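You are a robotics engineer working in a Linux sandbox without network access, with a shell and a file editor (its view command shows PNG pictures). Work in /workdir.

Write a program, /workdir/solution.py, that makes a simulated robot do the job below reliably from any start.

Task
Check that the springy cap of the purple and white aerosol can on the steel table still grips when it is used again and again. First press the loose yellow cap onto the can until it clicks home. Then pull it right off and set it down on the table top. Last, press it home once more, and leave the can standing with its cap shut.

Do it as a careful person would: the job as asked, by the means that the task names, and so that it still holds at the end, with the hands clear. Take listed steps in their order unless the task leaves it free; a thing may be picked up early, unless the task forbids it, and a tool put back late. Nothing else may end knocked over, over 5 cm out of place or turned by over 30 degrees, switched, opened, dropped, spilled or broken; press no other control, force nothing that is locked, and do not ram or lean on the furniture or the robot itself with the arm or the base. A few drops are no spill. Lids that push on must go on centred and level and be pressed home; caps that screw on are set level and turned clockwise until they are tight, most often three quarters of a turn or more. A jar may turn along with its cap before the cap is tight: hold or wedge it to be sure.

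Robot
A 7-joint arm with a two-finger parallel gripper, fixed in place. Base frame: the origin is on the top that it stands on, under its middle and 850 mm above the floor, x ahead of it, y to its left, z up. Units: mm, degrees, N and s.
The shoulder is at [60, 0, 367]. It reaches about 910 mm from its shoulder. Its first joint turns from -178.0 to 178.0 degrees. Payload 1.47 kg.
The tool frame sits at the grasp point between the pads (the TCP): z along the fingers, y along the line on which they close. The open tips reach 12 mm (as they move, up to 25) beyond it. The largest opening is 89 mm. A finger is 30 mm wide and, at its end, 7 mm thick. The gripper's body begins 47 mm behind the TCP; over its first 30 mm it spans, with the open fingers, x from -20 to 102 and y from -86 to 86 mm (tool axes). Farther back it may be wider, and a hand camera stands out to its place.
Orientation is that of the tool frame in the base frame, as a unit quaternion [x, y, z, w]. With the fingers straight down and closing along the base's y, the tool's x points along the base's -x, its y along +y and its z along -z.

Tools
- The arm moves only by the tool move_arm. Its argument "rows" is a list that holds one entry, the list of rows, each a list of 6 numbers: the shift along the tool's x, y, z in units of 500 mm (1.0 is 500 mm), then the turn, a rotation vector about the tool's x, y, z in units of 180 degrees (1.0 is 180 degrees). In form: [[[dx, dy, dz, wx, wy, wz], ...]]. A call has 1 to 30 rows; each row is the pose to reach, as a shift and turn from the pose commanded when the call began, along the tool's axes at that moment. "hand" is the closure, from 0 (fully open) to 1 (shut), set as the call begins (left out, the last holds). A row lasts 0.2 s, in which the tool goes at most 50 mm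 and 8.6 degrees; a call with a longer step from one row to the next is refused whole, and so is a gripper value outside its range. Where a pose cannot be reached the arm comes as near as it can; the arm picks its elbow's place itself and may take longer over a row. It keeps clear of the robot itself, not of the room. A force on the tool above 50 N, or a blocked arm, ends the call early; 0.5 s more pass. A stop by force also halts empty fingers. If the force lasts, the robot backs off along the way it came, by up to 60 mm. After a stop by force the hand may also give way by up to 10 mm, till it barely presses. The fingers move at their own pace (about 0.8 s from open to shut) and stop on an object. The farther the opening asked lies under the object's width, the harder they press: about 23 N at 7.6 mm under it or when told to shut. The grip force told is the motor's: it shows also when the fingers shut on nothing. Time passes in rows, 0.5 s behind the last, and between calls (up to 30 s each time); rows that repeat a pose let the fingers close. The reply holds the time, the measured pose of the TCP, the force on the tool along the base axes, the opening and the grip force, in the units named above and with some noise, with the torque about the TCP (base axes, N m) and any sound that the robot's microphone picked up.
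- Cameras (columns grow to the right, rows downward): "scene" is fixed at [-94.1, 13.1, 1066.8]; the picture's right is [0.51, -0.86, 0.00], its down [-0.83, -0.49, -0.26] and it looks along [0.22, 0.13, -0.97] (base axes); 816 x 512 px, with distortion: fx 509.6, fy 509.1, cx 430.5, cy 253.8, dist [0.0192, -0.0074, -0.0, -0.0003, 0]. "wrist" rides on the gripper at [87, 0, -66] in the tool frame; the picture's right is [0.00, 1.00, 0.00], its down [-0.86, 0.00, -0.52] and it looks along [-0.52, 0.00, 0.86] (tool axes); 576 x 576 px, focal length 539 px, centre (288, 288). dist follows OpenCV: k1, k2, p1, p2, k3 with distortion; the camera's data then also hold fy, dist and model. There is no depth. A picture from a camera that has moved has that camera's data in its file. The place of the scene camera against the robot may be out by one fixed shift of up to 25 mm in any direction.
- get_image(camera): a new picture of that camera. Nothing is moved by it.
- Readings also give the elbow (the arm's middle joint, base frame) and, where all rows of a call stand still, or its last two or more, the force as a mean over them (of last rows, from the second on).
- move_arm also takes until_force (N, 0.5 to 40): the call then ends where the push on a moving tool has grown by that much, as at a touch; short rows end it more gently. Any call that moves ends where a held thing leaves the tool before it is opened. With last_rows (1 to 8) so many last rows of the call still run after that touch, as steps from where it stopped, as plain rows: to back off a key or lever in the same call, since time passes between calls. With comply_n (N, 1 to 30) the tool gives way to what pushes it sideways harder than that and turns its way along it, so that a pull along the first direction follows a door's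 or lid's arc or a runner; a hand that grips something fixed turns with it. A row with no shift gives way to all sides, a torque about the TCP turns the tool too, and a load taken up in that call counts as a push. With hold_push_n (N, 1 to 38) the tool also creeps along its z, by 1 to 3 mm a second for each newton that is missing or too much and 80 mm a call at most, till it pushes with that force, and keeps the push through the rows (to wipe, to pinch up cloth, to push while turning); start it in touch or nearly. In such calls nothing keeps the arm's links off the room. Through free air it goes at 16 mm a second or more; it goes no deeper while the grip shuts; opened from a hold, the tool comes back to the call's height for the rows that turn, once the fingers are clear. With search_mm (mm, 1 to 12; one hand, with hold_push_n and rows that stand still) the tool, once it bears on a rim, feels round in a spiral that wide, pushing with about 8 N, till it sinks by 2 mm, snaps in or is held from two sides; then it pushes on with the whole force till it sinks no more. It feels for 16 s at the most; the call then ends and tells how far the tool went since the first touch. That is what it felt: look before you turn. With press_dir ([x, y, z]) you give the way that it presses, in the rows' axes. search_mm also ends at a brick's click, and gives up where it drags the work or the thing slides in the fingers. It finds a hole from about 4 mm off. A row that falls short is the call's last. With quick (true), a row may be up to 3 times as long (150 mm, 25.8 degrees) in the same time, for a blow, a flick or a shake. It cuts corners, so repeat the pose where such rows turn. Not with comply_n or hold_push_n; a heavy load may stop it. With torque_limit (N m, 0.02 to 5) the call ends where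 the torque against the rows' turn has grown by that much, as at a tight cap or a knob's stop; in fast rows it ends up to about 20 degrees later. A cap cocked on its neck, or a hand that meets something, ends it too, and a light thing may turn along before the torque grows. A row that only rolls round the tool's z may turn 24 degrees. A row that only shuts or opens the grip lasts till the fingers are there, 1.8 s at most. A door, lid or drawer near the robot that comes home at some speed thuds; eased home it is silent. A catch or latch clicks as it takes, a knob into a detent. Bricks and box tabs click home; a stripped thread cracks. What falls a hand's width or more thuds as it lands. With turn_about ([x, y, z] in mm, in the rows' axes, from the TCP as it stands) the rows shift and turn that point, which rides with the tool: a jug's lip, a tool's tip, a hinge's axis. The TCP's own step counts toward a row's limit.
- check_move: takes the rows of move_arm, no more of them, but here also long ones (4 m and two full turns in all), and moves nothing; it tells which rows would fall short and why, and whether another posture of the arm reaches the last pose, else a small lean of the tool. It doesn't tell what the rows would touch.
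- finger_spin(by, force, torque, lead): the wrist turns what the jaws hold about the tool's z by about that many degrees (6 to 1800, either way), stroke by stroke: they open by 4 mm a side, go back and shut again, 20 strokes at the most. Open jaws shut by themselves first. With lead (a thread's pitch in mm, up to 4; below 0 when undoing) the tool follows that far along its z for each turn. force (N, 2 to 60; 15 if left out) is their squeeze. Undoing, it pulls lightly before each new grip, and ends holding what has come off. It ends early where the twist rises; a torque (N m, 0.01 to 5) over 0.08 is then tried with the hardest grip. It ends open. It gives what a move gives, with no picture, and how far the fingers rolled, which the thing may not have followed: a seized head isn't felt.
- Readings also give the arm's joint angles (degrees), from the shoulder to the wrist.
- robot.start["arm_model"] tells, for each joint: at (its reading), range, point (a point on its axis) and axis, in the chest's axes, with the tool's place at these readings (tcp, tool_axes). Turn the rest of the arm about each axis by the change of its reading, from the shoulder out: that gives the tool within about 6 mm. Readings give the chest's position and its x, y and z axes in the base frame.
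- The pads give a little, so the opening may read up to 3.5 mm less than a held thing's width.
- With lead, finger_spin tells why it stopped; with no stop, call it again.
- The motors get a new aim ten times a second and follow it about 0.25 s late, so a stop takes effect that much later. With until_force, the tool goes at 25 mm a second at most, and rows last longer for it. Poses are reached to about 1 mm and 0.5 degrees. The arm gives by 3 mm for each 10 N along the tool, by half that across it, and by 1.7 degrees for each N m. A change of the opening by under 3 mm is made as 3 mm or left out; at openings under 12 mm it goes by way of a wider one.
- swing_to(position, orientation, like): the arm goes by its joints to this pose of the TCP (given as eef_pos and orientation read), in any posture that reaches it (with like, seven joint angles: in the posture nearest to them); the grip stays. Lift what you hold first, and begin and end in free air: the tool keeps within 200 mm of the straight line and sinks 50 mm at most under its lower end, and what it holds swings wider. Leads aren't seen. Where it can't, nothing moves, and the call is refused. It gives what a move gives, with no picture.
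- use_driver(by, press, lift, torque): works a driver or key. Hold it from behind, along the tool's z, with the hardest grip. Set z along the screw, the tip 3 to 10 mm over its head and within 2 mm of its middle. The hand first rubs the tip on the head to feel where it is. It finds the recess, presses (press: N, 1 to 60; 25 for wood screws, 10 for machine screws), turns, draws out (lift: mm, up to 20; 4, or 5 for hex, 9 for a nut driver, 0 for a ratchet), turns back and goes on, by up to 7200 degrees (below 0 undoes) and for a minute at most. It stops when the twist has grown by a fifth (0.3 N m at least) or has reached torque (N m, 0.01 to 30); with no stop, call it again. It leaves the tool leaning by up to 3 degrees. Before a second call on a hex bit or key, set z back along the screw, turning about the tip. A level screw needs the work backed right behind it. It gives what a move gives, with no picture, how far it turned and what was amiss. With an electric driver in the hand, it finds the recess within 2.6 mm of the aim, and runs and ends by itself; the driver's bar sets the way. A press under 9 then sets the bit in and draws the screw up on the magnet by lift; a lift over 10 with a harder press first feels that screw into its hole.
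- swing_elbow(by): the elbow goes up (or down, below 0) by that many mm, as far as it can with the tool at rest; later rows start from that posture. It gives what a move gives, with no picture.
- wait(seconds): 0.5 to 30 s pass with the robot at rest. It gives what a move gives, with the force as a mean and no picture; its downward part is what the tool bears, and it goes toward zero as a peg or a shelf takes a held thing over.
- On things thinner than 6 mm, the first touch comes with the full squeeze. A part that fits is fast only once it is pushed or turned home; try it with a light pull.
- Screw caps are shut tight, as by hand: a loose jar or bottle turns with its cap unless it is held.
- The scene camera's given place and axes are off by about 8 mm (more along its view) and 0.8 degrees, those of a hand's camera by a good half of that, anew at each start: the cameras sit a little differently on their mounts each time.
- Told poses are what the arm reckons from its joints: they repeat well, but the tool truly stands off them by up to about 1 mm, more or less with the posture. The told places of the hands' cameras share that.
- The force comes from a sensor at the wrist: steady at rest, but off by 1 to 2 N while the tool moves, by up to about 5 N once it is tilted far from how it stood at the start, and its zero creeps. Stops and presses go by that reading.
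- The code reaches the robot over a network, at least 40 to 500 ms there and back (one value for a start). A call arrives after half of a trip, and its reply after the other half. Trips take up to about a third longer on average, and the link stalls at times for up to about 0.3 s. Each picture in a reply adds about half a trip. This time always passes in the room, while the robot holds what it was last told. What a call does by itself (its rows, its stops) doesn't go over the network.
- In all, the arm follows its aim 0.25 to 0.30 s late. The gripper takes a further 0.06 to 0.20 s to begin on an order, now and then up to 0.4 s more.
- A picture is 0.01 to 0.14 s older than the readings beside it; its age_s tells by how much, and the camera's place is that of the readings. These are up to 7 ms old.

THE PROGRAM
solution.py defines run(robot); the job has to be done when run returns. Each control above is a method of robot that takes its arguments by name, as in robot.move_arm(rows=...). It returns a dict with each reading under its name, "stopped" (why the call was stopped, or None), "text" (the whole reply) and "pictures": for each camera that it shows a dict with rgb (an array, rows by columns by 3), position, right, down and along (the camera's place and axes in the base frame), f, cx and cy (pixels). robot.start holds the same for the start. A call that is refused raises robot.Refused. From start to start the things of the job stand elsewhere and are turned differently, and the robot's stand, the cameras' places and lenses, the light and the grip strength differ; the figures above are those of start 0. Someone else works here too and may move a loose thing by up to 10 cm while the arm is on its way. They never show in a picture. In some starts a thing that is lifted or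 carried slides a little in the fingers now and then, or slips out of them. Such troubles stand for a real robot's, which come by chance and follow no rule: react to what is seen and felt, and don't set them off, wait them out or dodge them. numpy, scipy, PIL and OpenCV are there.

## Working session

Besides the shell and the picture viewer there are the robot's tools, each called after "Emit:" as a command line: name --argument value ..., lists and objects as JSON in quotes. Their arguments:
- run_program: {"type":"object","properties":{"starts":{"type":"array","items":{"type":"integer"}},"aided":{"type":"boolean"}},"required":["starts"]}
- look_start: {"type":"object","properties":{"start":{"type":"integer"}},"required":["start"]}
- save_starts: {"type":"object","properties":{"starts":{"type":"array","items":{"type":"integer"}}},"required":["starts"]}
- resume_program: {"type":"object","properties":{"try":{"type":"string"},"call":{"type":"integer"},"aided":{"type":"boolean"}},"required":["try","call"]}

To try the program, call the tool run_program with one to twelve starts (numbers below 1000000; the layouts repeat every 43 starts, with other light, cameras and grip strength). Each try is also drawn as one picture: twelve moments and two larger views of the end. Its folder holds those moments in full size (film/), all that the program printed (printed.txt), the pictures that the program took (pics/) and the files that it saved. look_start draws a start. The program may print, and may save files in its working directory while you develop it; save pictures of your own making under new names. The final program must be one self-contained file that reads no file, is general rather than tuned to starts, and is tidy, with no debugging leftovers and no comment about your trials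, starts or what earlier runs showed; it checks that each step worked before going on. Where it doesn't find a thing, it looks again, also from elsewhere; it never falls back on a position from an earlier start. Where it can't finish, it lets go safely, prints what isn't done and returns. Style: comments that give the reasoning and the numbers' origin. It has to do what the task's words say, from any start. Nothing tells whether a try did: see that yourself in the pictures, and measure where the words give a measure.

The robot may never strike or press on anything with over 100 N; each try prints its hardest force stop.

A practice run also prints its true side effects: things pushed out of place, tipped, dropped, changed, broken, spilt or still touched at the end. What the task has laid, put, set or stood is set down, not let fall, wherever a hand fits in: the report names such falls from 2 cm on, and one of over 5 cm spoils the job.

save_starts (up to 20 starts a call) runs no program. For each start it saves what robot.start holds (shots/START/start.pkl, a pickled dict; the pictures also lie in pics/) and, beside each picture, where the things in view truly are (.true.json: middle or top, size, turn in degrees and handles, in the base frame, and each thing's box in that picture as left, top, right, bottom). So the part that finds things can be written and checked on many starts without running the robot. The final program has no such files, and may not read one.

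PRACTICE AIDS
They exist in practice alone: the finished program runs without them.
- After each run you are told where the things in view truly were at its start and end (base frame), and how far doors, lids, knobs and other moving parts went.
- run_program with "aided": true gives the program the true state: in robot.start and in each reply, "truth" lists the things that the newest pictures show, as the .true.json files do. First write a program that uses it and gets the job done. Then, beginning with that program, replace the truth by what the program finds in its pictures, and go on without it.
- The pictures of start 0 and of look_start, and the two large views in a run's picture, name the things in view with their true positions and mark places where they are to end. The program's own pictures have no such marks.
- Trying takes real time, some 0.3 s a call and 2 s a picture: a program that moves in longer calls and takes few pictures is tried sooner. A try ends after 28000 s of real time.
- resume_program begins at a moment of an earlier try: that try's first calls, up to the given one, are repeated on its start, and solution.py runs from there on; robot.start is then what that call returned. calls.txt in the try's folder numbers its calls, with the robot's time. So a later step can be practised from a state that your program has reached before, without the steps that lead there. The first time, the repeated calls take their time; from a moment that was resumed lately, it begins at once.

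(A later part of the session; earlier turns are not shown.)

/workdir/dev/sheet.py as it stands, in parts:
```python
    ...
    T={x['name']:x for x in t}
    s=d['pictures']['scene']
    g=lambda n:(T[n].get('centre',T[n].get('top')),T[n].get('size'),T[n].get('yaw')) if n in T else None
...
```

View /workdir/dev/sheet0.jpg

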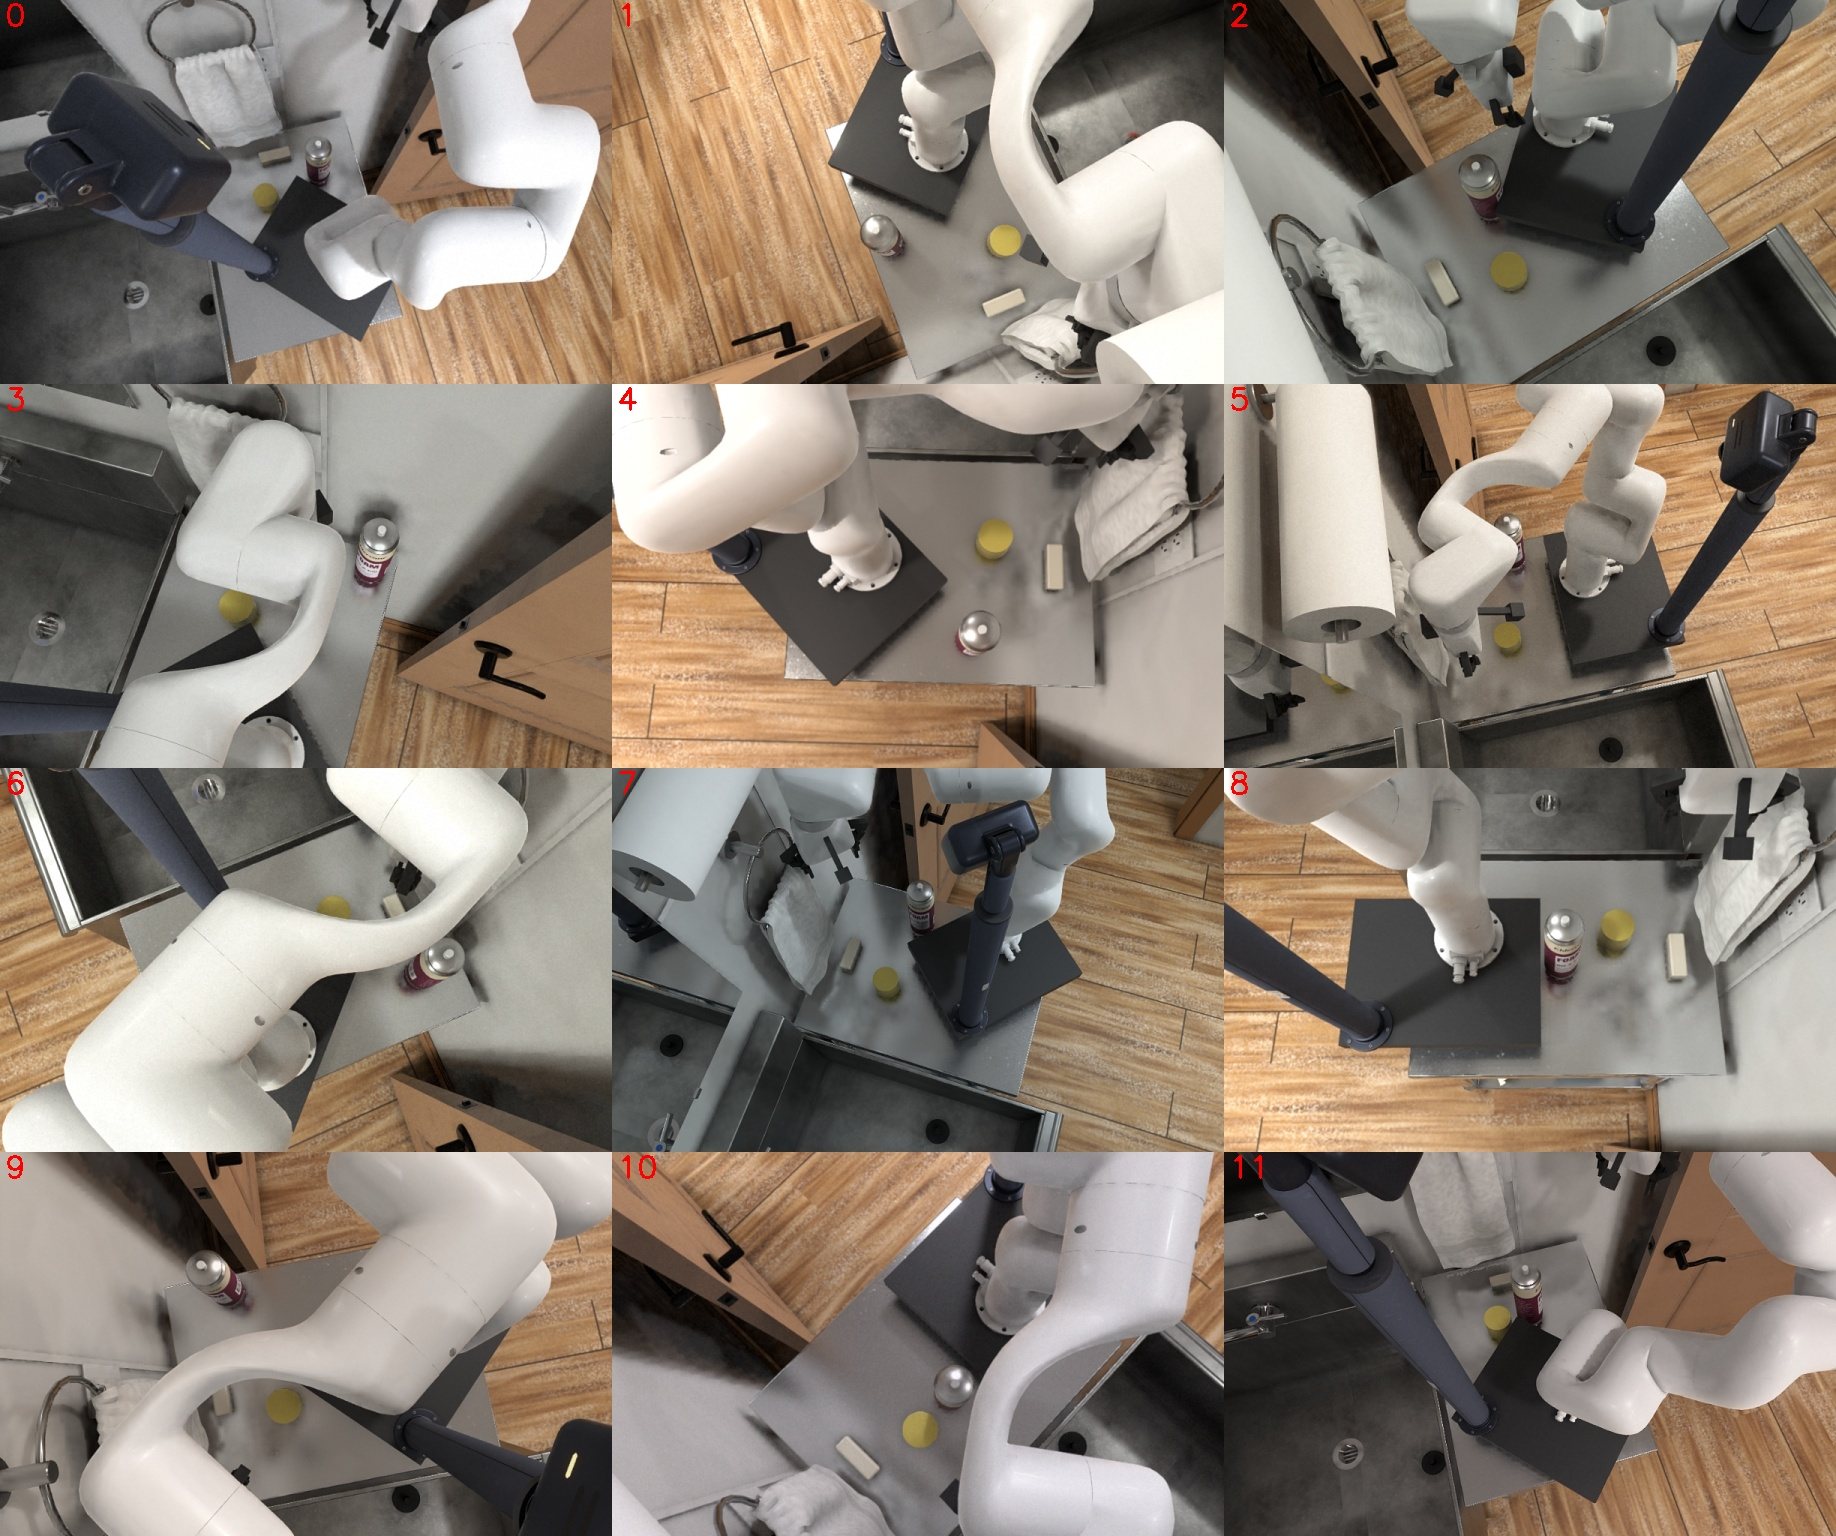

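View /workdir/dev/sheet1.jpg

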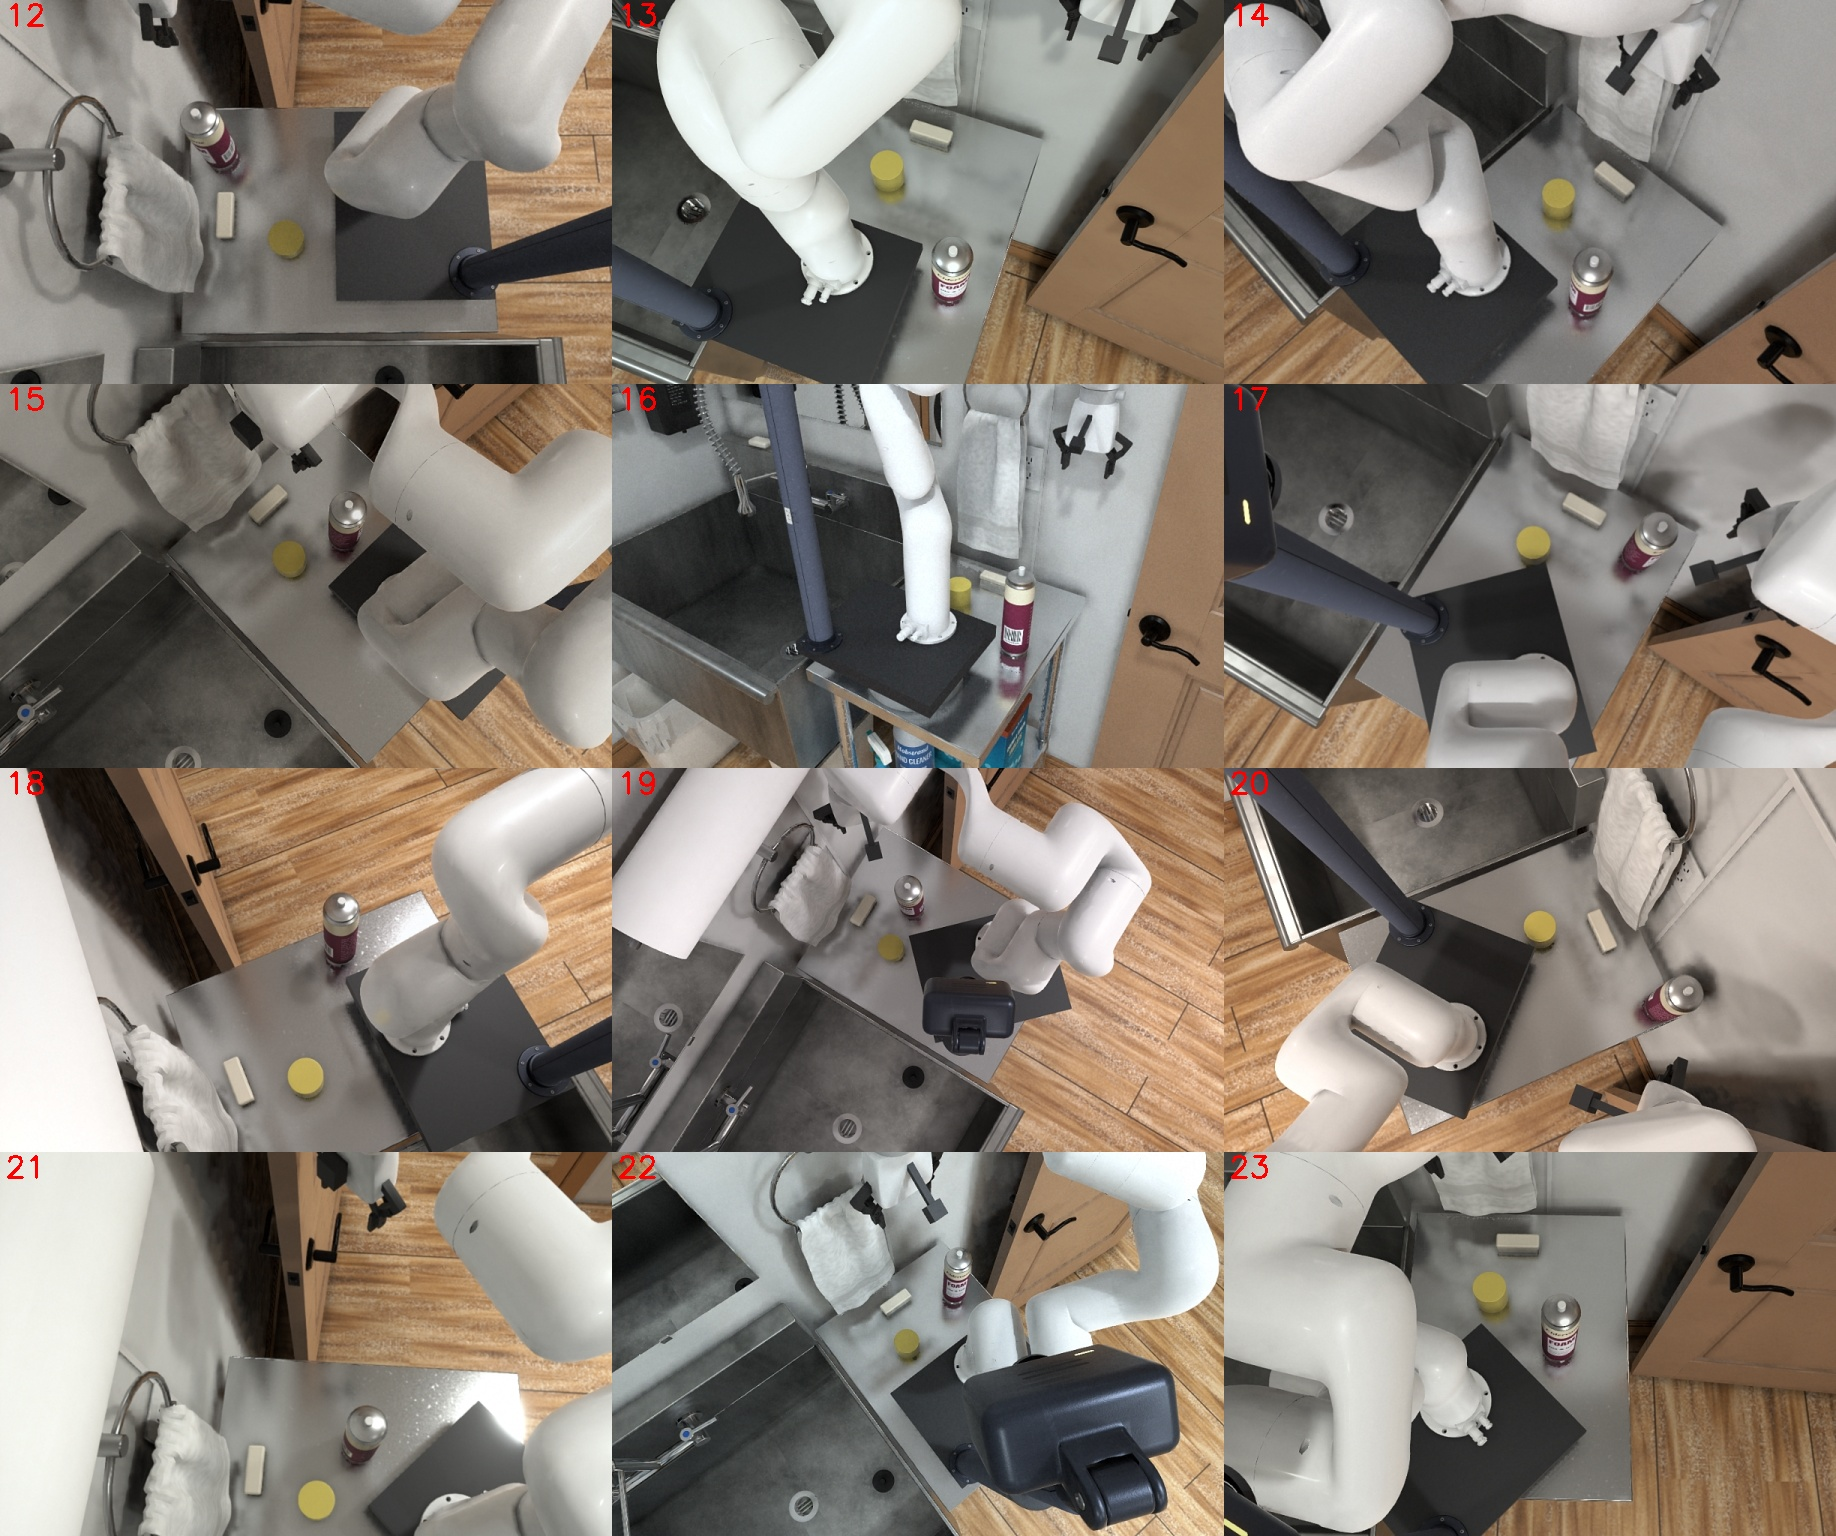

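View /workdir/dev/sheet2.jpg

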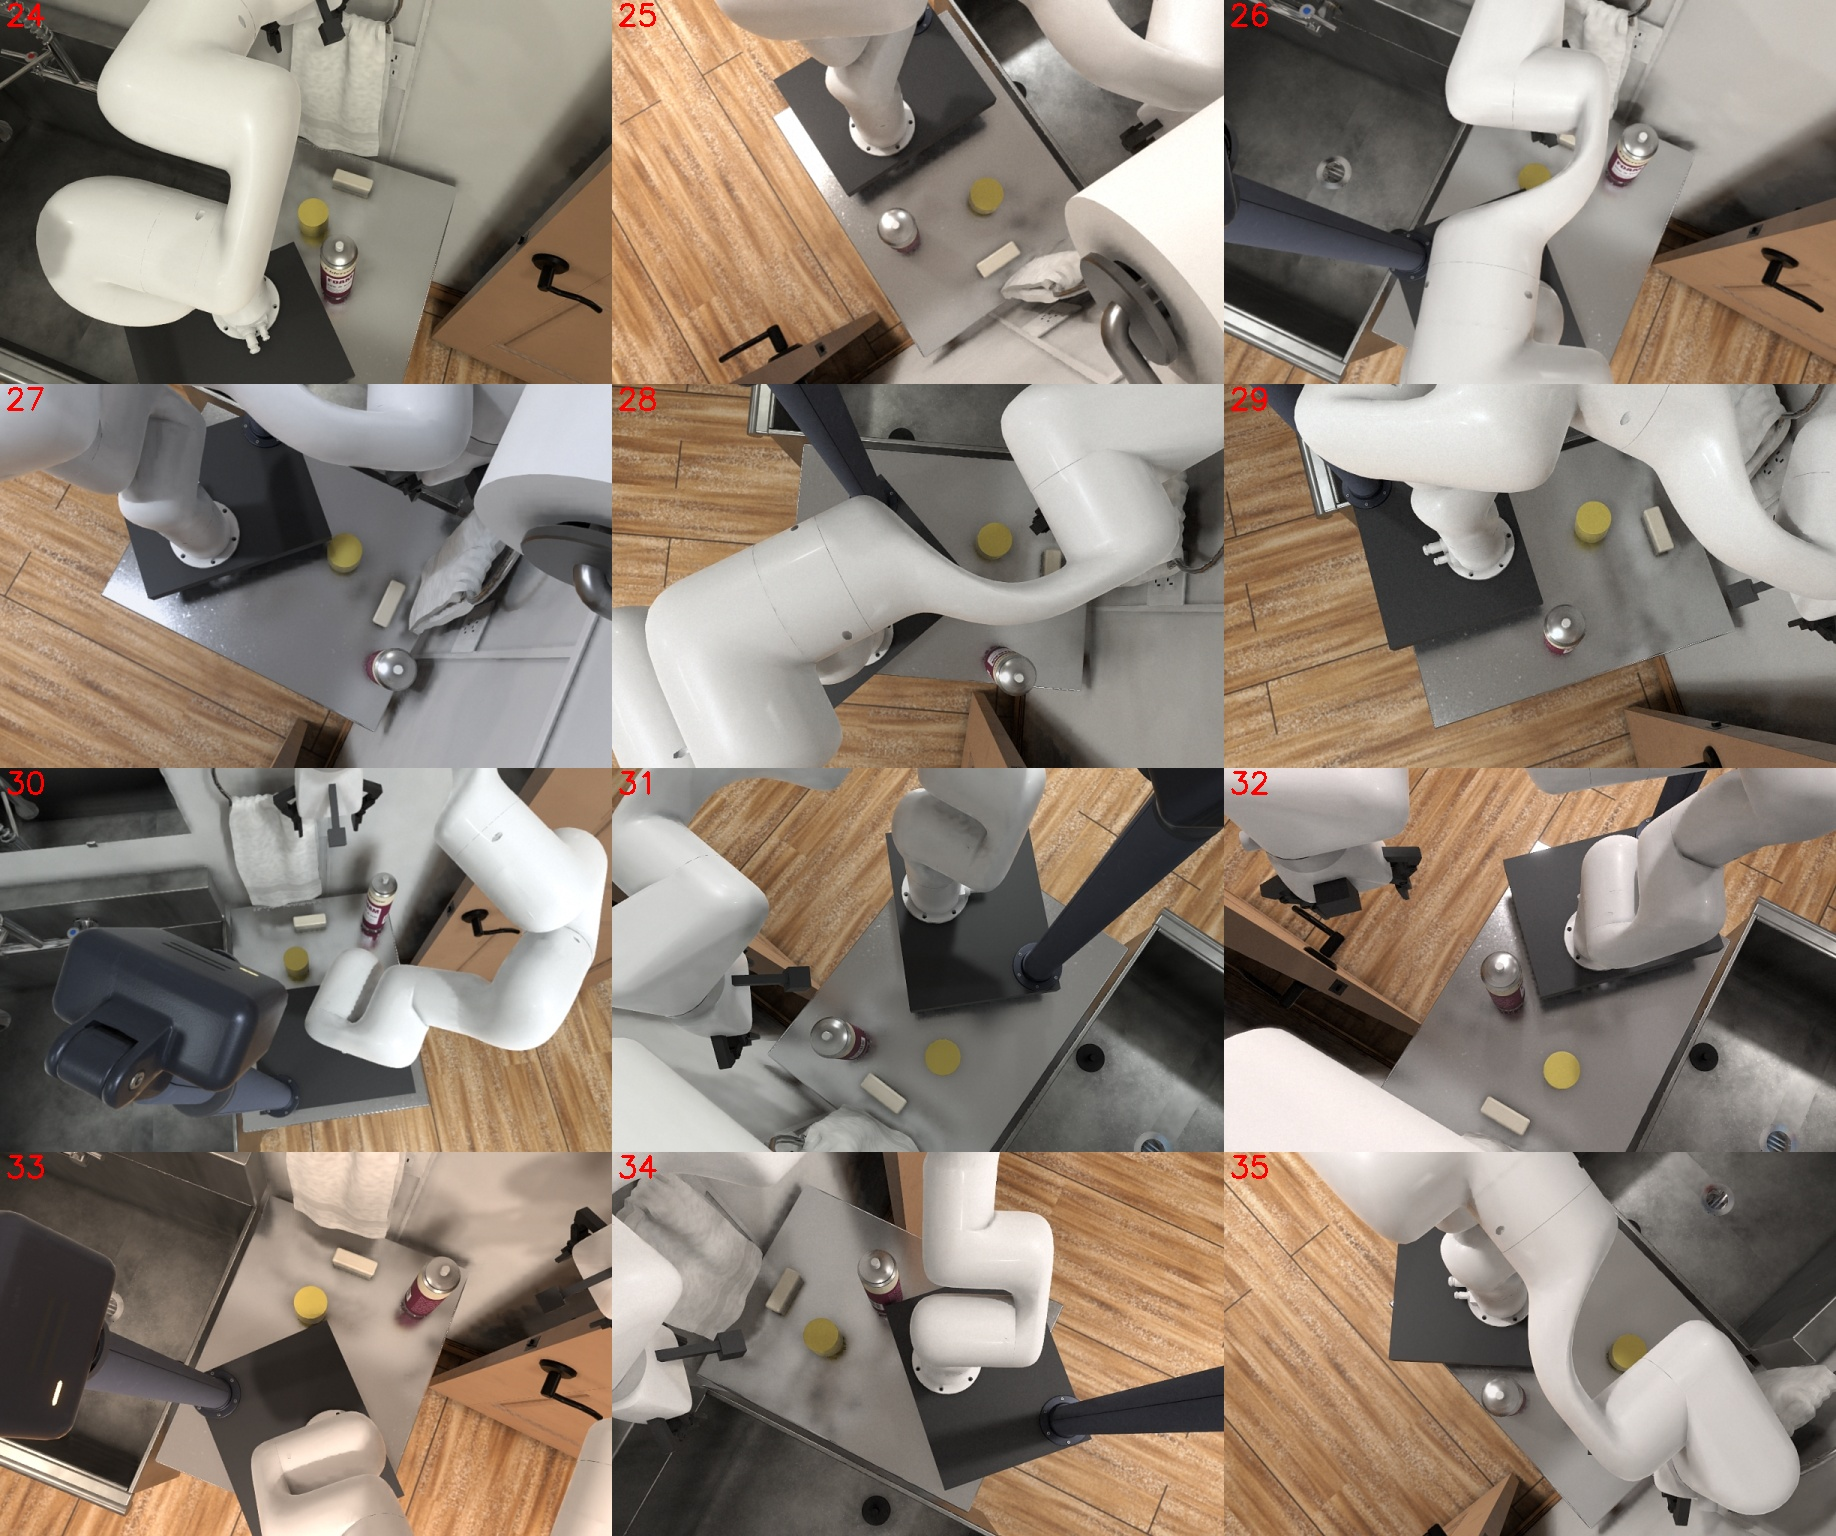

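```bash
cd /workdir; cat > dev/room.py <<'E'
import pickle,json,glob,os,numpy as np,cv2
def load(i):
    d=pickle.load(open(f'/workdir/shots/{i}/start.pkl','rb'))
    T={}
    for c in ('scene','wrist'):
        for x in json.load(open(f'/workdir/shots/{i}/pics/000_{c}.true.json'))['things']:T.setdefault(x['name'],x)
    return d,T
def frame(T):
    # room frame: origin cap, y toward wall
    if 'lid' in T:
        a=np.radians(T['lid']['yaw']);o=np.array(T['lid']['centre'][:2])
    elif 'steel side table' in T:
        t=T['steel side table'];a=np.radians(t['yaw']);R=np.array([[np.cos(a),-np.sin(a)],[np.sin(a),np.cos(a)]]);o=np.array(t['top'][:2])+R@[-53,110]
    else:
        t=T['white hand towel'];c=np.array(t['own_corners']);v=c[1,:2]-c[0,:2];a=np.radians(round(np.degrees(np.arctan2(v[1],v[0]))/45)*45)
        R=np.array([[np.cos(a),-np.sin(a)],[np.sin(a),np.cos(a)]]);o=np.array(t['centre'][:2])-R@[-7.5,168]
    R=np.array([[np.cos(a),-np.sin(a)],[np.sin(a),np.cos(a)]])
    return o,R,np.degrees(a)
def proj(p,P):
    q=np.asarray(P,float)-p['position'];x=q@p['right'];y=q@p['down'];z=q@p['along'];x=x/z;y=y/z
    if 'dist' in p:
        k1,k2,p1,p2,k3=p['dist'];r=x*x+y*y;s=1+k1*r+k2*r*r+k3*r**3
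        x,y=x*s+2*p1*x*y+p2*(r+2*x*x),y*s+p1*(r+2*y*y)+2*p2*x*y
    return np.stack([p['f']*x+p['cx'],p.get('fy',p['f'])*y+p['cy']],-1)
ids=sorted(int(os.path.basename(p)) for p in glob.glob('/workdir/shots/*') if os.path.exists(p+'/start.pkl'))
if __name__=='__main__':
    for i in ids:
        d,T=load(i);o,R,a=frame(T);f=lambda p:np.round(R.T@(np.array(p[:2])-o)).astype(int)
        can=np.array(T['aerosol can']['centre'][:2])
        lv=T.get('lever of the door to the golf den')
        print(i,'yaw',a,'cap',np.round(o),'r %.0f'%np.hypot(*(o-[60,0])),'can',can,'r %.0f'%np.hypot(*(can-[60,0])),'| room: can',f(can),'d %.0f'%np.hypot(*f(can)),'J1',f([60,0]),'eef',f(d['eef_pos']),d['eef_pos'][2],'lev',lv and f(lv['pivot']),'q',np.round(d['joint angles']).astype(int))
E
python3 dev/room.py; python3 - <<'E'
import sys;sys.path.insert(0,'/workdir/dev')
from room import *
names={}
for i in ids:
    d,T=load(i);o,R,a=frame(T)
    for n,t in T.items():
        if n not in names:
            names[n]=1;c=t.get('centre',t.get('top'));print(n,np.round(R.T@(np.array(c[:2])-o)),c[2],t.get('size'))
E
```

```text
0 yaw -45.0 cap [ 57. 269.] r 269 can [201. 187.] r 234 | room: can [160  44] d 166 J1 [ 193 -188] eef [334 140] 451.8 lev [480  68] q [  61  -28  -30  119  -14   86 -145]
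1 yaw -135.0 cap [ 269. -127.] r 245 can [  36. -226.] r 227 | room: can [235 -95] d 253 J1 [  58 -238] eef [ -6 104] 467.5 lev None q [-42 -25   6 118   2  87 143]
2 yaw -45.0 cap [ 92. 304.] r 306 can [169. 177.] r 208 | room: can [144 -35] d 148 J1 [ 192 -238] eef [ 239 -157] 188.3 lev [479  68] q [  9 -58   6 181   5  78  -9]
3 yaw -45.0 cap [127. 269.] r 277 can [402. 220.] r 407 | room: can [229 160] d 279 J1 [ 143 -238] eef [118  40] 370.1 lev None q [  41  -40    7  144    5   76 -135]
4 yaw -135.0 cap [ 269. -127.] r 245 can [ 105. -238.] r 242 | room: can [194 -37] d 197 J1 [  58 -238] eef [-58  78] 381.2 lev None q [-32 -28   6 134   3  74 152]
5 yaw -90.0 cap [280. 100.] r 242 can [ 225. -128.] r 209 | room: can [228 -55] d 235 J1 [ 100 -220] eef [-94  60] 425.4 lev None q [  54  -28  -15  126   -7   81 -138]
6 yaw -45.0 cap [ 56. 269.] r 269 can [263. 233.] r 309 | room: can [172 121] d 210 J1 [ 193 -187] eef [53 75] 462.0 lev None q [  64  -35    6  126    3   89 -111]
7 yaw -45.0 cap [ 92. 304.] r 306 can [205. 142.] r 203 | room: can [194 -35] d 197 J1 [ 192 -238] eef [ 97 108] 435.3 lev None q [  52  -24    6  122    2   81 -122]
8 yaw -180.0 cap [ 100. -280.] r 283 can [  42. -170.] r 171 | room: can [  58 -110] d 124 J1 [  40 -280] eef [ 0 64] 427.1 lev None q [-90 -26   6 125   2  80  94]
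9 yaw -45.0 cap [127. 269.] r 277 can [355. 144.] r 328 | room: can [250  73] d 260 J1 [ 143 -238] eef [-101   65] 470.9 lev None q [ 77 -17   6 110   2  86 -98]
10 yaw -180.0 cap [ 100. -280.] r 283 can [  94. -189.] r 192 | room: can [  6 -91] d 91 J1 [  40 -280] eef [-176   13] 416.3 lev None q [-59 -22   4 124   2  78 125]
11 yaw -45.0 cap [127. 269.] r 277 can [197. 220.] r 259 | room: can [84 15] d 85 J1 [ 143 -237] eef [304  68] 372.1 lev [480  68] q [  85  -47  -50  132  -34   84 -130]
12 yaw -90.0 cap [230. 100.] r 197 can [366. -81.] r 317 | room: can [182 136] d 227 J1 [ 100 -170] eef [274 141] 383.1 lev [480  68] q [-40 -24   9 131   4  73 147]
13 yaw -90.0 cap [280.   0.] r 220 can [ 108. -194.] r 200 | room: can [ 194 -172] d 259 J1 [   0 -220] eef [306 114] 440.3 lev [480  67] q [-29  -5 -13 104  -1  81 138]
14 yaw -90.0 cap [280.   0.] r 220 can [ 171. -175.] r 207 | room: can [ 175 -109] d 206 J1 [   0 -220] eef [ 88 102] 402.6 lev None q [-33 -30  14 131   7  78 158]
15 yaw 180.0 cap [ 150. -230.] r 247 can [  29. -193.] r 195 | room: can [121 -37] d 127 J1 [  90 -230] eef [89 85] 341.1 lev None q [-96 -32   5 143   3  68  88]
16 yaw -90.0 cap [280.  50.] r 226 can [ 200. -152.] r 207 | room: can [202 -80] d 217 J1 [  50 -220] eef [243 140] 387.1 lev [480  67] q [-49 -14  19 121   5  73 148]
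17 yaw -45.0 cap [127. 269.] r 277 can [331. 202.] r 338 | room: can [192  97] d 215 J1 [ 143 -237] eef [308  54] 378.2 lev [480  68] q [  76  -44  -45  133  -30   83 -135]
18 yaw -90.0 cap [280.   0.] r 220 can [ 107. -221.] r 226 | room: can [ 221 -173] d 281 J1 [   0 -220] eef [ 431 -153] 443.6 lev [480  67] q [-83  -8   2 107   0  82  99]
19 yaw -45.0 cap [127. 269.] r 277 can [230. 190.] r 255 | room: can [129  17] d 130 J1 [ 143 -237] eef [159 108] 461.1 lev None q [  44  -25   -2  119   -1   86 -137]
20 yaw -45.0 cap [128. 269.] r 277 can [419. 216.] r 419 | room: can [244 169] d 297 J1 [ 142 -238] eef [380  -5] 395.8 lev [480  67] q [  81  -62  -50  128  -43   99 -136]
21 yaw -135.0 cap [ 198. -198.] r 242 can [  66. -222.] r 222 | room: can [110 -77] d 134 J1 [ -42 -238] eef [389 -29] 408.5 lev [480  67] q [-109    0    0  104    0   76   71]
22 yaw -90.0 cap [230. 100.] r 197 can [ 277. -102.] r 240 | room: can [202  47] d 207 J1 [ 100 -170] eef [89 90] 465.2 lev None q [  57  -53  -30  128  -24  100 -146]
23 yaw -135.0 cap [ 198. -198.] r 241 can [  28. -225.] r 227 | room: can [ 139 -101] d 172 J1 [ -42 -238] eef [ 1 40] 437.8 lev None q [-62 -39   6 132   4  86 122]
24 yaw -135.0 cap [ 198. -198.] r 241 can [  52. -185.] r 185 | room: can [  94 -112] d 146 J1 [ -42 -238] eef [-47 109] 462.8 lev None q [-34 -25  -8 119  -4  86 139]
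25 yaw -90.0 cap [280. 100.] r 242 can [254. -84.] r 211 | room: can [184 -26] d 186 J1 [ 100 -220] eef [-176   77] 420.5 lev None q [  37  -14    5  116    1   78 -138]
26 yaw -45.0 cap [163. 233.] r 255 can [348. 204.] r 353 | room: can [151 110] d 187 J1 [  92 -238] eef [-17  33] 390.1 lev None q [  59  -37    6  139    4   78 -117]
27 yaw -45.0 cap [163. 233.] r 255 can [393. 232.] r 406 | room: can [163 162] d 230 J1 [  92 -238] eef [-64  95] 430.1 lev None q [  63  -22    6  122    2   80 -112]
28 yaw -45.0 cap [ 92. 304.] r 306 can [286. 162.] r 278 | room: can [238  37] d 241 J1 [ 192 -238] eef [-5 50] 469.3 lev None q [  70  -25    7  117    3   87 -104]
29 yaw -90.0 cap [280.   0.] r 220 can [ 155. -191.] r 213 | room: can [ 191 -125] d 228 J1 [   0 -220] eef [242 135] 382.0 lev [480  67] q [-46  -9  10 118   2  71 144]
30 yaw -90.0 cap [230. 100.] r 197 can [ 338. -132.] r 308 | room: can [232 108] d 256 J1 [ 100 -170] eef [89 90] 463.7 lev None q [  57  -53  -30  128  -24  100 -146]
31 yaw -45.0 cap [ 92. 304.] r 306 can [266. 249.] r 323 | room: can [162  84] d 182 J1 [ 192 -238] eef [245 100] 380.5 lev [479  68] q [  52  -28  -13  134   -6   74 -138]
32 yaw -135.0 cap [ 268. -127.] r 244 can [  97. -186.] r 190 | room: can [163 -80] d 182 J1 [  57 -237] eef [312 -40] 428.4 lev [479  67] q [-104  -31    5  128    3   82   80]
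33 yaw -45.0 cap [127. 269.] r 277 can [341. 194.] r 341 | room: can [205  99] d 228 J1 [ 143 -237] eef [362  80] 400.7 lev [480  68] q [  86  -41  -56  121  -33   86 -140]
34 yaw -135.0 cap [ 269. -127.] r 245 can [ 128. -172.] r 185 | room: can [132 -68] d 148 J1 [  58 -238] eef [-153   24] 415.0 lev None q [  70  -54  -48  126  -37   96 -148]
35 yaw -135.0 cap [304. -92.] r 261 can [  78. -189.] r 190 | room: can [228 -91] d 245 J1 [ 107 -238] eef [107 109] 367.3 lev None q [-51 -26   5 135   2  71 133]
36 yaw -90.0 cap [280.   0.] r 220 can [ 158. -218.] r 239 | room: can [ 218 -122] d 250 J1 [   0 -220] eef [-46 109] 440.3 lev None q [  77  -48  -44  123  -31   95 -139]
37 yaw -90.0 cap [280.  50.] r 226 can [234. -48.] r 180 | room: can [ 98 -46] d 108 J1 [  50 -220] eef [202 157] 361.4 lev [480  67] q [-46 -14  21 125   6  68 153]
38 yaw -135.0 cap [ 198. -198.] r 242 can [  22. -213.] r 216 | room: can [ 135 -114] d 177 J1 [ -42 -238] eef [168 114] 455.6 lev None q [-80 -13   4 110   1  84 103]
40 yaw -90.0 cap [230. 100.] r 197 can [344. -89.] r 298 | room: can [189 114] d 221 J1 [ 100 -170] eef [30 83] 465.0 lev None q [  66  -50  -28  128  -21   99 -136]
41 yaw -180.0 cap [ 150. -280.] r 294 can [  11. -189.] r 195 | room: can [139 -91] d 166 J1 [  90 -280] eef [350 109] 418.9 lev [480  68] q [-126   -2    2  104    0   78   56]
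42 yaw -135.0 cap [234. -91.] r 196 can [ 143. -194.] r 211 | room: can [137   9] d 137 J1 [  59 -187] eef [342  80] 391.4 lev [481  68] q [-96 -17   4 124   1  73  87]
43 yaw -45.0 cap [ 56. 269.] r 269 can [201. 187.] r 234 | room: can [161  45] d 167 J1 [ 193 -187] eef [-173   -1] 410.3 lev None q [100 -13   7 117   2  76 -73]
44 yaw -135.0 cap [ 269. -127.] r 245 can [  36. -226.] r 227 | room: can [235 -95] d 253 J1 [  58 -238] eef [198  99] 400.2 lev [480  67] q [-74 -22   6 127   2  75 110]
45 yaw -45.0 cap [ 92. 304.] r 306 can [169. 177.] r 208 | room: can [144 -35] d 148 J1 [ 192 -238] eef [ 239 -156] 188.4 lev None q [  9 -58   6 181   5  78  -9]
aerosol can [160.  44.] 115.0 [66.0, 66.0, 230.0]
white hand towel [ -8. 168.] 272.0 None
lever of the door to the golf den [505.  65.] 92.0 None
steel side table [  54. -110.] 0.0 [420.0, 540.0]
paper roll of the paper towel holder [-35. 140.] 826.0 None
lid [0. 0.] 30.0 [66.0, 66.0, 60.0]
nail brush [ 49. 120.] 15.0 [90.0, 32.0, 30.0]
cold lever of the sink tap [-506.  103.] 138.0 None
```

```bash
cd /workdir; cat > dev/rect.py <<'E'
import sys;sys.path.insert(0,'/workdir/dev')
from room import *
def rect(i,z):
    d,T=load(i);o,R,a=frame(T);p=d['pictures']['scene']
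    xs=np.arange(-300,560,1.5);ys=np.arange(320,-480,-1.5);X,Y=np.meshgrid(xs,ys)
    P=np.stack([X,Y],-1)@R.T+o;P=np.dstack([P,np.full(X.shape,z)])
    uv=proj(p,P).astype(np.float32)
    im=cv2.remap(p['rgb'][:,:,::-1].copy(),uv[...,0],uv[...,1],cv2.INTER_CUBIC)
    for g in range(-400,600,100):
        cv2.line(im,(int((g+300)/1.5),0),(int((g+300)/1.5),600),(255,255,0) if g else (0,0,255),1)
        cv2.line(im,(0,int((320-g)/1.5)),(600,int((320-g)/1.5)),(255,255,0) if g else (0,0,255),1)
    c=R.T@(np.array(T['aerosol can']['centre'][:2])-o);cv2.circle(im,(int((c[0]+300)/1.5),int((320-c[1])/1.5)),22,(0,255,0),1)
    cv2.putText(im,f'{i} z{z}',(5,25),0,1,(0,0,255),2)
    return im
cv2.imwrite('dev/r.jpg',np.vstack([np.hstack([rect(20,0),rect(27,0),rect(4,0)]),np.hstack([rect(20,100),rect(27,100),rect(4,100)])]))
E
python3 dev/rect.py
```

```text
(no output)
```

View /workdir/dev/r.jpg

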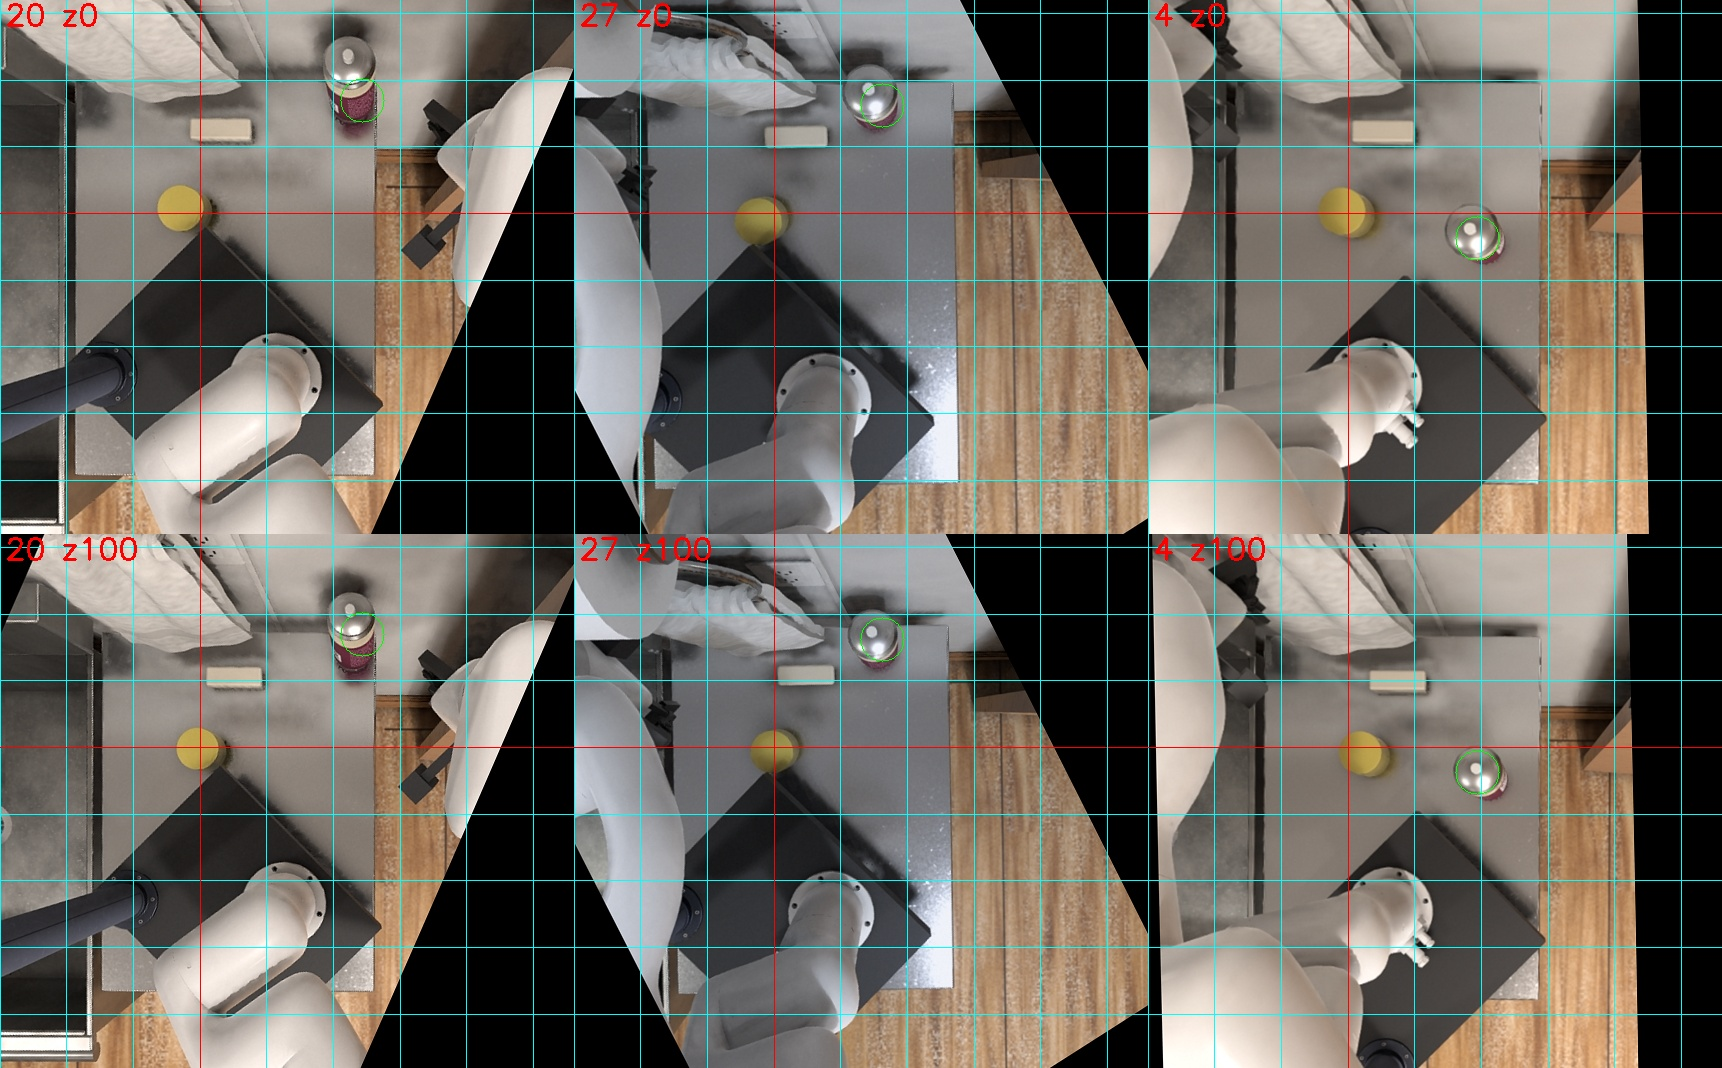

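```bash
cd /workdir; cat > dev/lib.py <<'E'
import numpy as np, cv2, pickle
from scipy.spatial.transform import Rotation as Rot
np.set_printoptions(precision=1,suppress=True,linewidth=200)
def down(yaw):
    a=np.radians(yaw);x=np.array([np.cos(a),np.sin(a),0]);z=np.array([0,0,-1.]);return np.column_stack([x,np.cross(z,x),z])
class A:
    def __init__(s,r):
        s.r=r;s.s=r.start;s.n=0;s.truth={};s.note(r.start)
    def note(s,o):
        s.s=o
        for t in o.get('truth',[]) or []: s.truth[t['name']]=t
        return o
    @property
    def p(s): return np.array(s.s['eef_pos'],float)
    @property
    def R(s): return Rot.from_quat(s.s['orientation']).as_matrix()
    @property
    def yaw(s): return np.degrees(np.arctan2(s.R[1,0],s.R[0,0]))
    def log(s,tag):
        o=s.s;extra=[l for l in o['text'].split('\n') if l.split(':')[0] not in('time','eef_pos','orientation','force','moment','grip_width','grasp_force','joint angles','elbow','chest position','chest axes')]
        print(tag,'t',o['time'],'p',s.p,'F',o['force'],'M',o['moment'],'w',o['grip_width'],o['grasp_force'],'q',np.round(o['joint angles']).astype(int),'|',o['stopped'],extra)
    def rows(s,p,R=None,step=40,ang=8,turn=None):
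        R0=s.R;d=R0.T@(np.array(p,float)-s.p)
        w=np.zeros(3) if R is None else Rot.from_matrix(R0.T@R).as_rotvec(degrees=True)
        n=max(1,int(np.ceil(max(np.linalg.norm(d)/step,np.linalg.norm(w)/ang))))
        return [list(np.r_[d/500,w/180]*(k+1)/n) for k in range(n)]
    def go(s,p,R=None,step=40,ang=8,tag='go',hold=0,**k):
        while True:
            rows=s.rows(p,R,step,ang);rows+=rows[-1:]*hold
            s.note(s.r.move_arm(rows=[rows[:30]],**k))
            if len(rows)<=30 or s.s['stopped']:break
        if tag:s.log(tag)
    def rel(s,d,w=(0,0,0),n=1,hold=0,tag='rel',**k):
        d=s.R.T@np.array(d,float);rows=[list(np.r_[d/500,np.array(w)/180]*(i+1)/n) for i in range(n)];rows+=rows[-1:]*hold
        s.note(s.r.move_arm(rows=[rows],**k))
        if tag:s.log(tag)
    def hand(s,h,n=5,tag='hand'):
        s.note(s.r.move_arm(rows=[[[0]*6]*n],hand=h));s.log(tag)
    def pic(s,c='wrist'):
        o=s.r.get_image(camera=c)
        for t in o.get('truth',[]) or []: s.truth[t['name']]=t
        return o['pictures'][c]
E
cat > dev/e1.py <<'E'
def run(robot):
    a=A(robot);print(robot.start.keys());print([m for m in dir(robot) if m[0]!='_'])
    cap=np.array(a.truth['lid']['centre'][:2]);can=np.array(a.truth['aerosol can']['centre'][:2])
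    yaw=180
    a.go([*cap,300],down(yaw));print(a.s.keys(),a.s['pictures'].keys());a.pic()
    a.go([*cap,120],down(yaw));a.pic()
    a.go([*cap,40],down(yaw),step=20,until_force=10);a.pic()
    for h in(.2,.25,.3,.35,.4,1): a.hand(h)
    a.pic()
    a.go([*cap,330],down(yaw));a.pic()
    a.go([*can,330],down(yaw));a.pic();a.pic('scene')
    a.go([*can,270],down(yaw));a.pic()
    a.go([*can,200],down(yaw),step=5,until_force=3);a.pic()
    for i in range(14):
        a.rel([0,0,-1.5],hold=2,tag='press')
        if a.s['force'][2]>35:break
    a.pic();print(a.truth)
    for i in range(24):
        a.rel([0,0,1.5],hold=2,tag='pull')
    a.pic();a.pic('scene');print(a.truth)
E
cat dev/lib.py dev/e1.py > solution.py
```

```text
(no output)
```

Emit:
run_program --starts '[28]' --aided true

```text
start 28: the program ran to its end; ended at 74 s after 63 calls; force stops 0; side effects: tile foam can was pushed out of place; tile foam can/cap is still touched; picture: runs/005_start28/film.png
truly, at the start (base frame, mm): aerosol can middle [286.0, 162.0, 115.0], turned -105.0 degrees; white hand towel middle [205.0, 428.0, 272.0], its own corners [[140.0, 492.0, 73.0], [277.0, 367.0, 75.0], [281.0, 366.0, 107.0], [147.0, 499.0, 107.0]], 5% lying open; lid middle [92.0, 304.0, 30.0], turned -45.0 degrees
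truly, at the end (base frame, mm): aerosol can middle [284.0, 162.0, 138.0], turned -110.0 degrees; lid middle [284.0, 163.0, 253.0], turned -50.0 degrees; white hand towel middle [205.0, 428.0, 272.0], its own corners [[140.0, 492.0, 73.0], [277.0, 367.0, 75.0], [281.0, 366.0, 107.0], [147.0, 499.0, 107.0]], 5% lying open; nail brush middle [212.0, 354.0, 15.0], turned -45.0 degrees; lever of the door to the golf den middle [496.0, -7.0, 92.0], turned to -0.0 degrees (shut 0.0, open 40.0)
truly, parts that move: lever of the door to the golf den turns from 0 (shut) to 40 (open) degrees: -0 at the start, -0 to -0 on the way, -0 at the end
a turn about the tool's z of: [330.0, -80.0]"]
pull t 67.8 p [285.5 162.8 246.3] F [-0.2, -0.4, -5.0] M [0.07, -0.02, 0.0] w 64.8 27.8 q [  53  -34  -17  161  -12   53 -134] | None ['mean force: [-0.06, -0.41, -4.89]', "joints allow a turn about the tool's z of: [330.0, -80.0]"]
pull t 69.0 p [285.4 162.7 247.6] F [0.0, -0.4, -5.3] M [0.06, 0.01, 0.01] w 64.8 28.3 q [  53  -35  -17  160  -12   54 -134] | None ['mean force: [-0.12, -0.37, -5.12]', "joints allow a turn about the tool's z of: [330.0, -80.0]"]
pull t 70.3 p [285.3 162.7 249.1] F [0.0, -0.4, -5.3] M [0.07, 0.0, 0.0] w 64.8 27.5 q [  53  -35  -17  160  -12   54 -134] | None ['mean force: [-0.06, -0.32, -5.16]', "joints allow a turn about the tool's z of: [330.0, -80.0]"]
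pull t 71.5 p [285.  162.4 250.3] F [-0.1, -0.2, -5.1] M [0.05, -0.01, 0.01] w 64.8 28.1 q [  53  -35  -17  160  -12   54 -134] | None ['mean force: [-0.09, -0.22, -4.96]', "joints allow a turn about the tool's z of: [330.0, -90.0]"]
pull t 72.7 p [285.4 162.9 252. ] F [-0.2, -0.4, -4.8] M [0.08, -0.02, 0.0] w 64.8 27.7 q [  53  -35  -17  160  -12   55 -134] | None ['mean force: [-0.2, -0.33, -4.9]', "joints allow a turn about the tool's z of: [320.0, -90.0]"]
pull t 73.9 p [285.2 163.  253.3] F [0.0, -0.4, -4.9] M [0.08, 0.0, 0.0] w 64.8 27.8 q [  53  -35  -17  160  -12   55 -134] | None ['mean force: [-0.08, -0.35, -4.88]', "joints allow a turn about the tool's z of: [320.0, -90.0]"]
{'aerosol can': {'name': 'aerosol can', 'centre': [284.0, 162.0, 138.0], 'size': [66.0, 66.0, 230.0], 'yaw': -110.0, 'tilt': 0, 'foot_top_z': [22.0, 253.0]}, 'white hand towel': {'name': 'white hand towel', 'centre': [205.0, 428.0, 272.0], 'corners': [[144.0, 501.0, 157.0], [137.0, 494.0, 260.0], [271.0, 363.0, 144.0], [281.0, 366.0, 107.0]], 'top_z': 453.0, 'own_corners': [[140.0, 492.0, 73.0], [277.0, 367.0, 75.0], [281.0, 366.0, 107.0], [147.0, 499.0, 107.0]], 'lies_open': 0.05}, 'lid': {'name': 'lid', 'centre': [284.0, 163.0, 253.0], 'size': [66.0, 66.0, 60.0], 'yaw': -50.0, 'tilt': 0, 'foot_top_z': [222.0, 283.0]}, 'nail brush': {'name': 'nail brush', 'centre': [212.0, 354.0, 15.0], 'size': [90.0, 32.0, 30.0], 'yaw': -45.0, 'tilt': 0, 'foot_top_z': [0.0, 30.0]}, 'lever of the door to the golf den': {'name': 'lever of the door to the golf den', 'centre': [496.0, -7.0, 92.0], 'handles': [[573.0, 14.0, 95.0], [463.0, -80.0, 95.0]], 'moves': 'turns', 'axis': [0.76, 0.65, 0.0], 'pivot': [479.0, 13.0, 91.0], 'now': -0.0, 'shut_open': [0.0, 40.0]}}
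```

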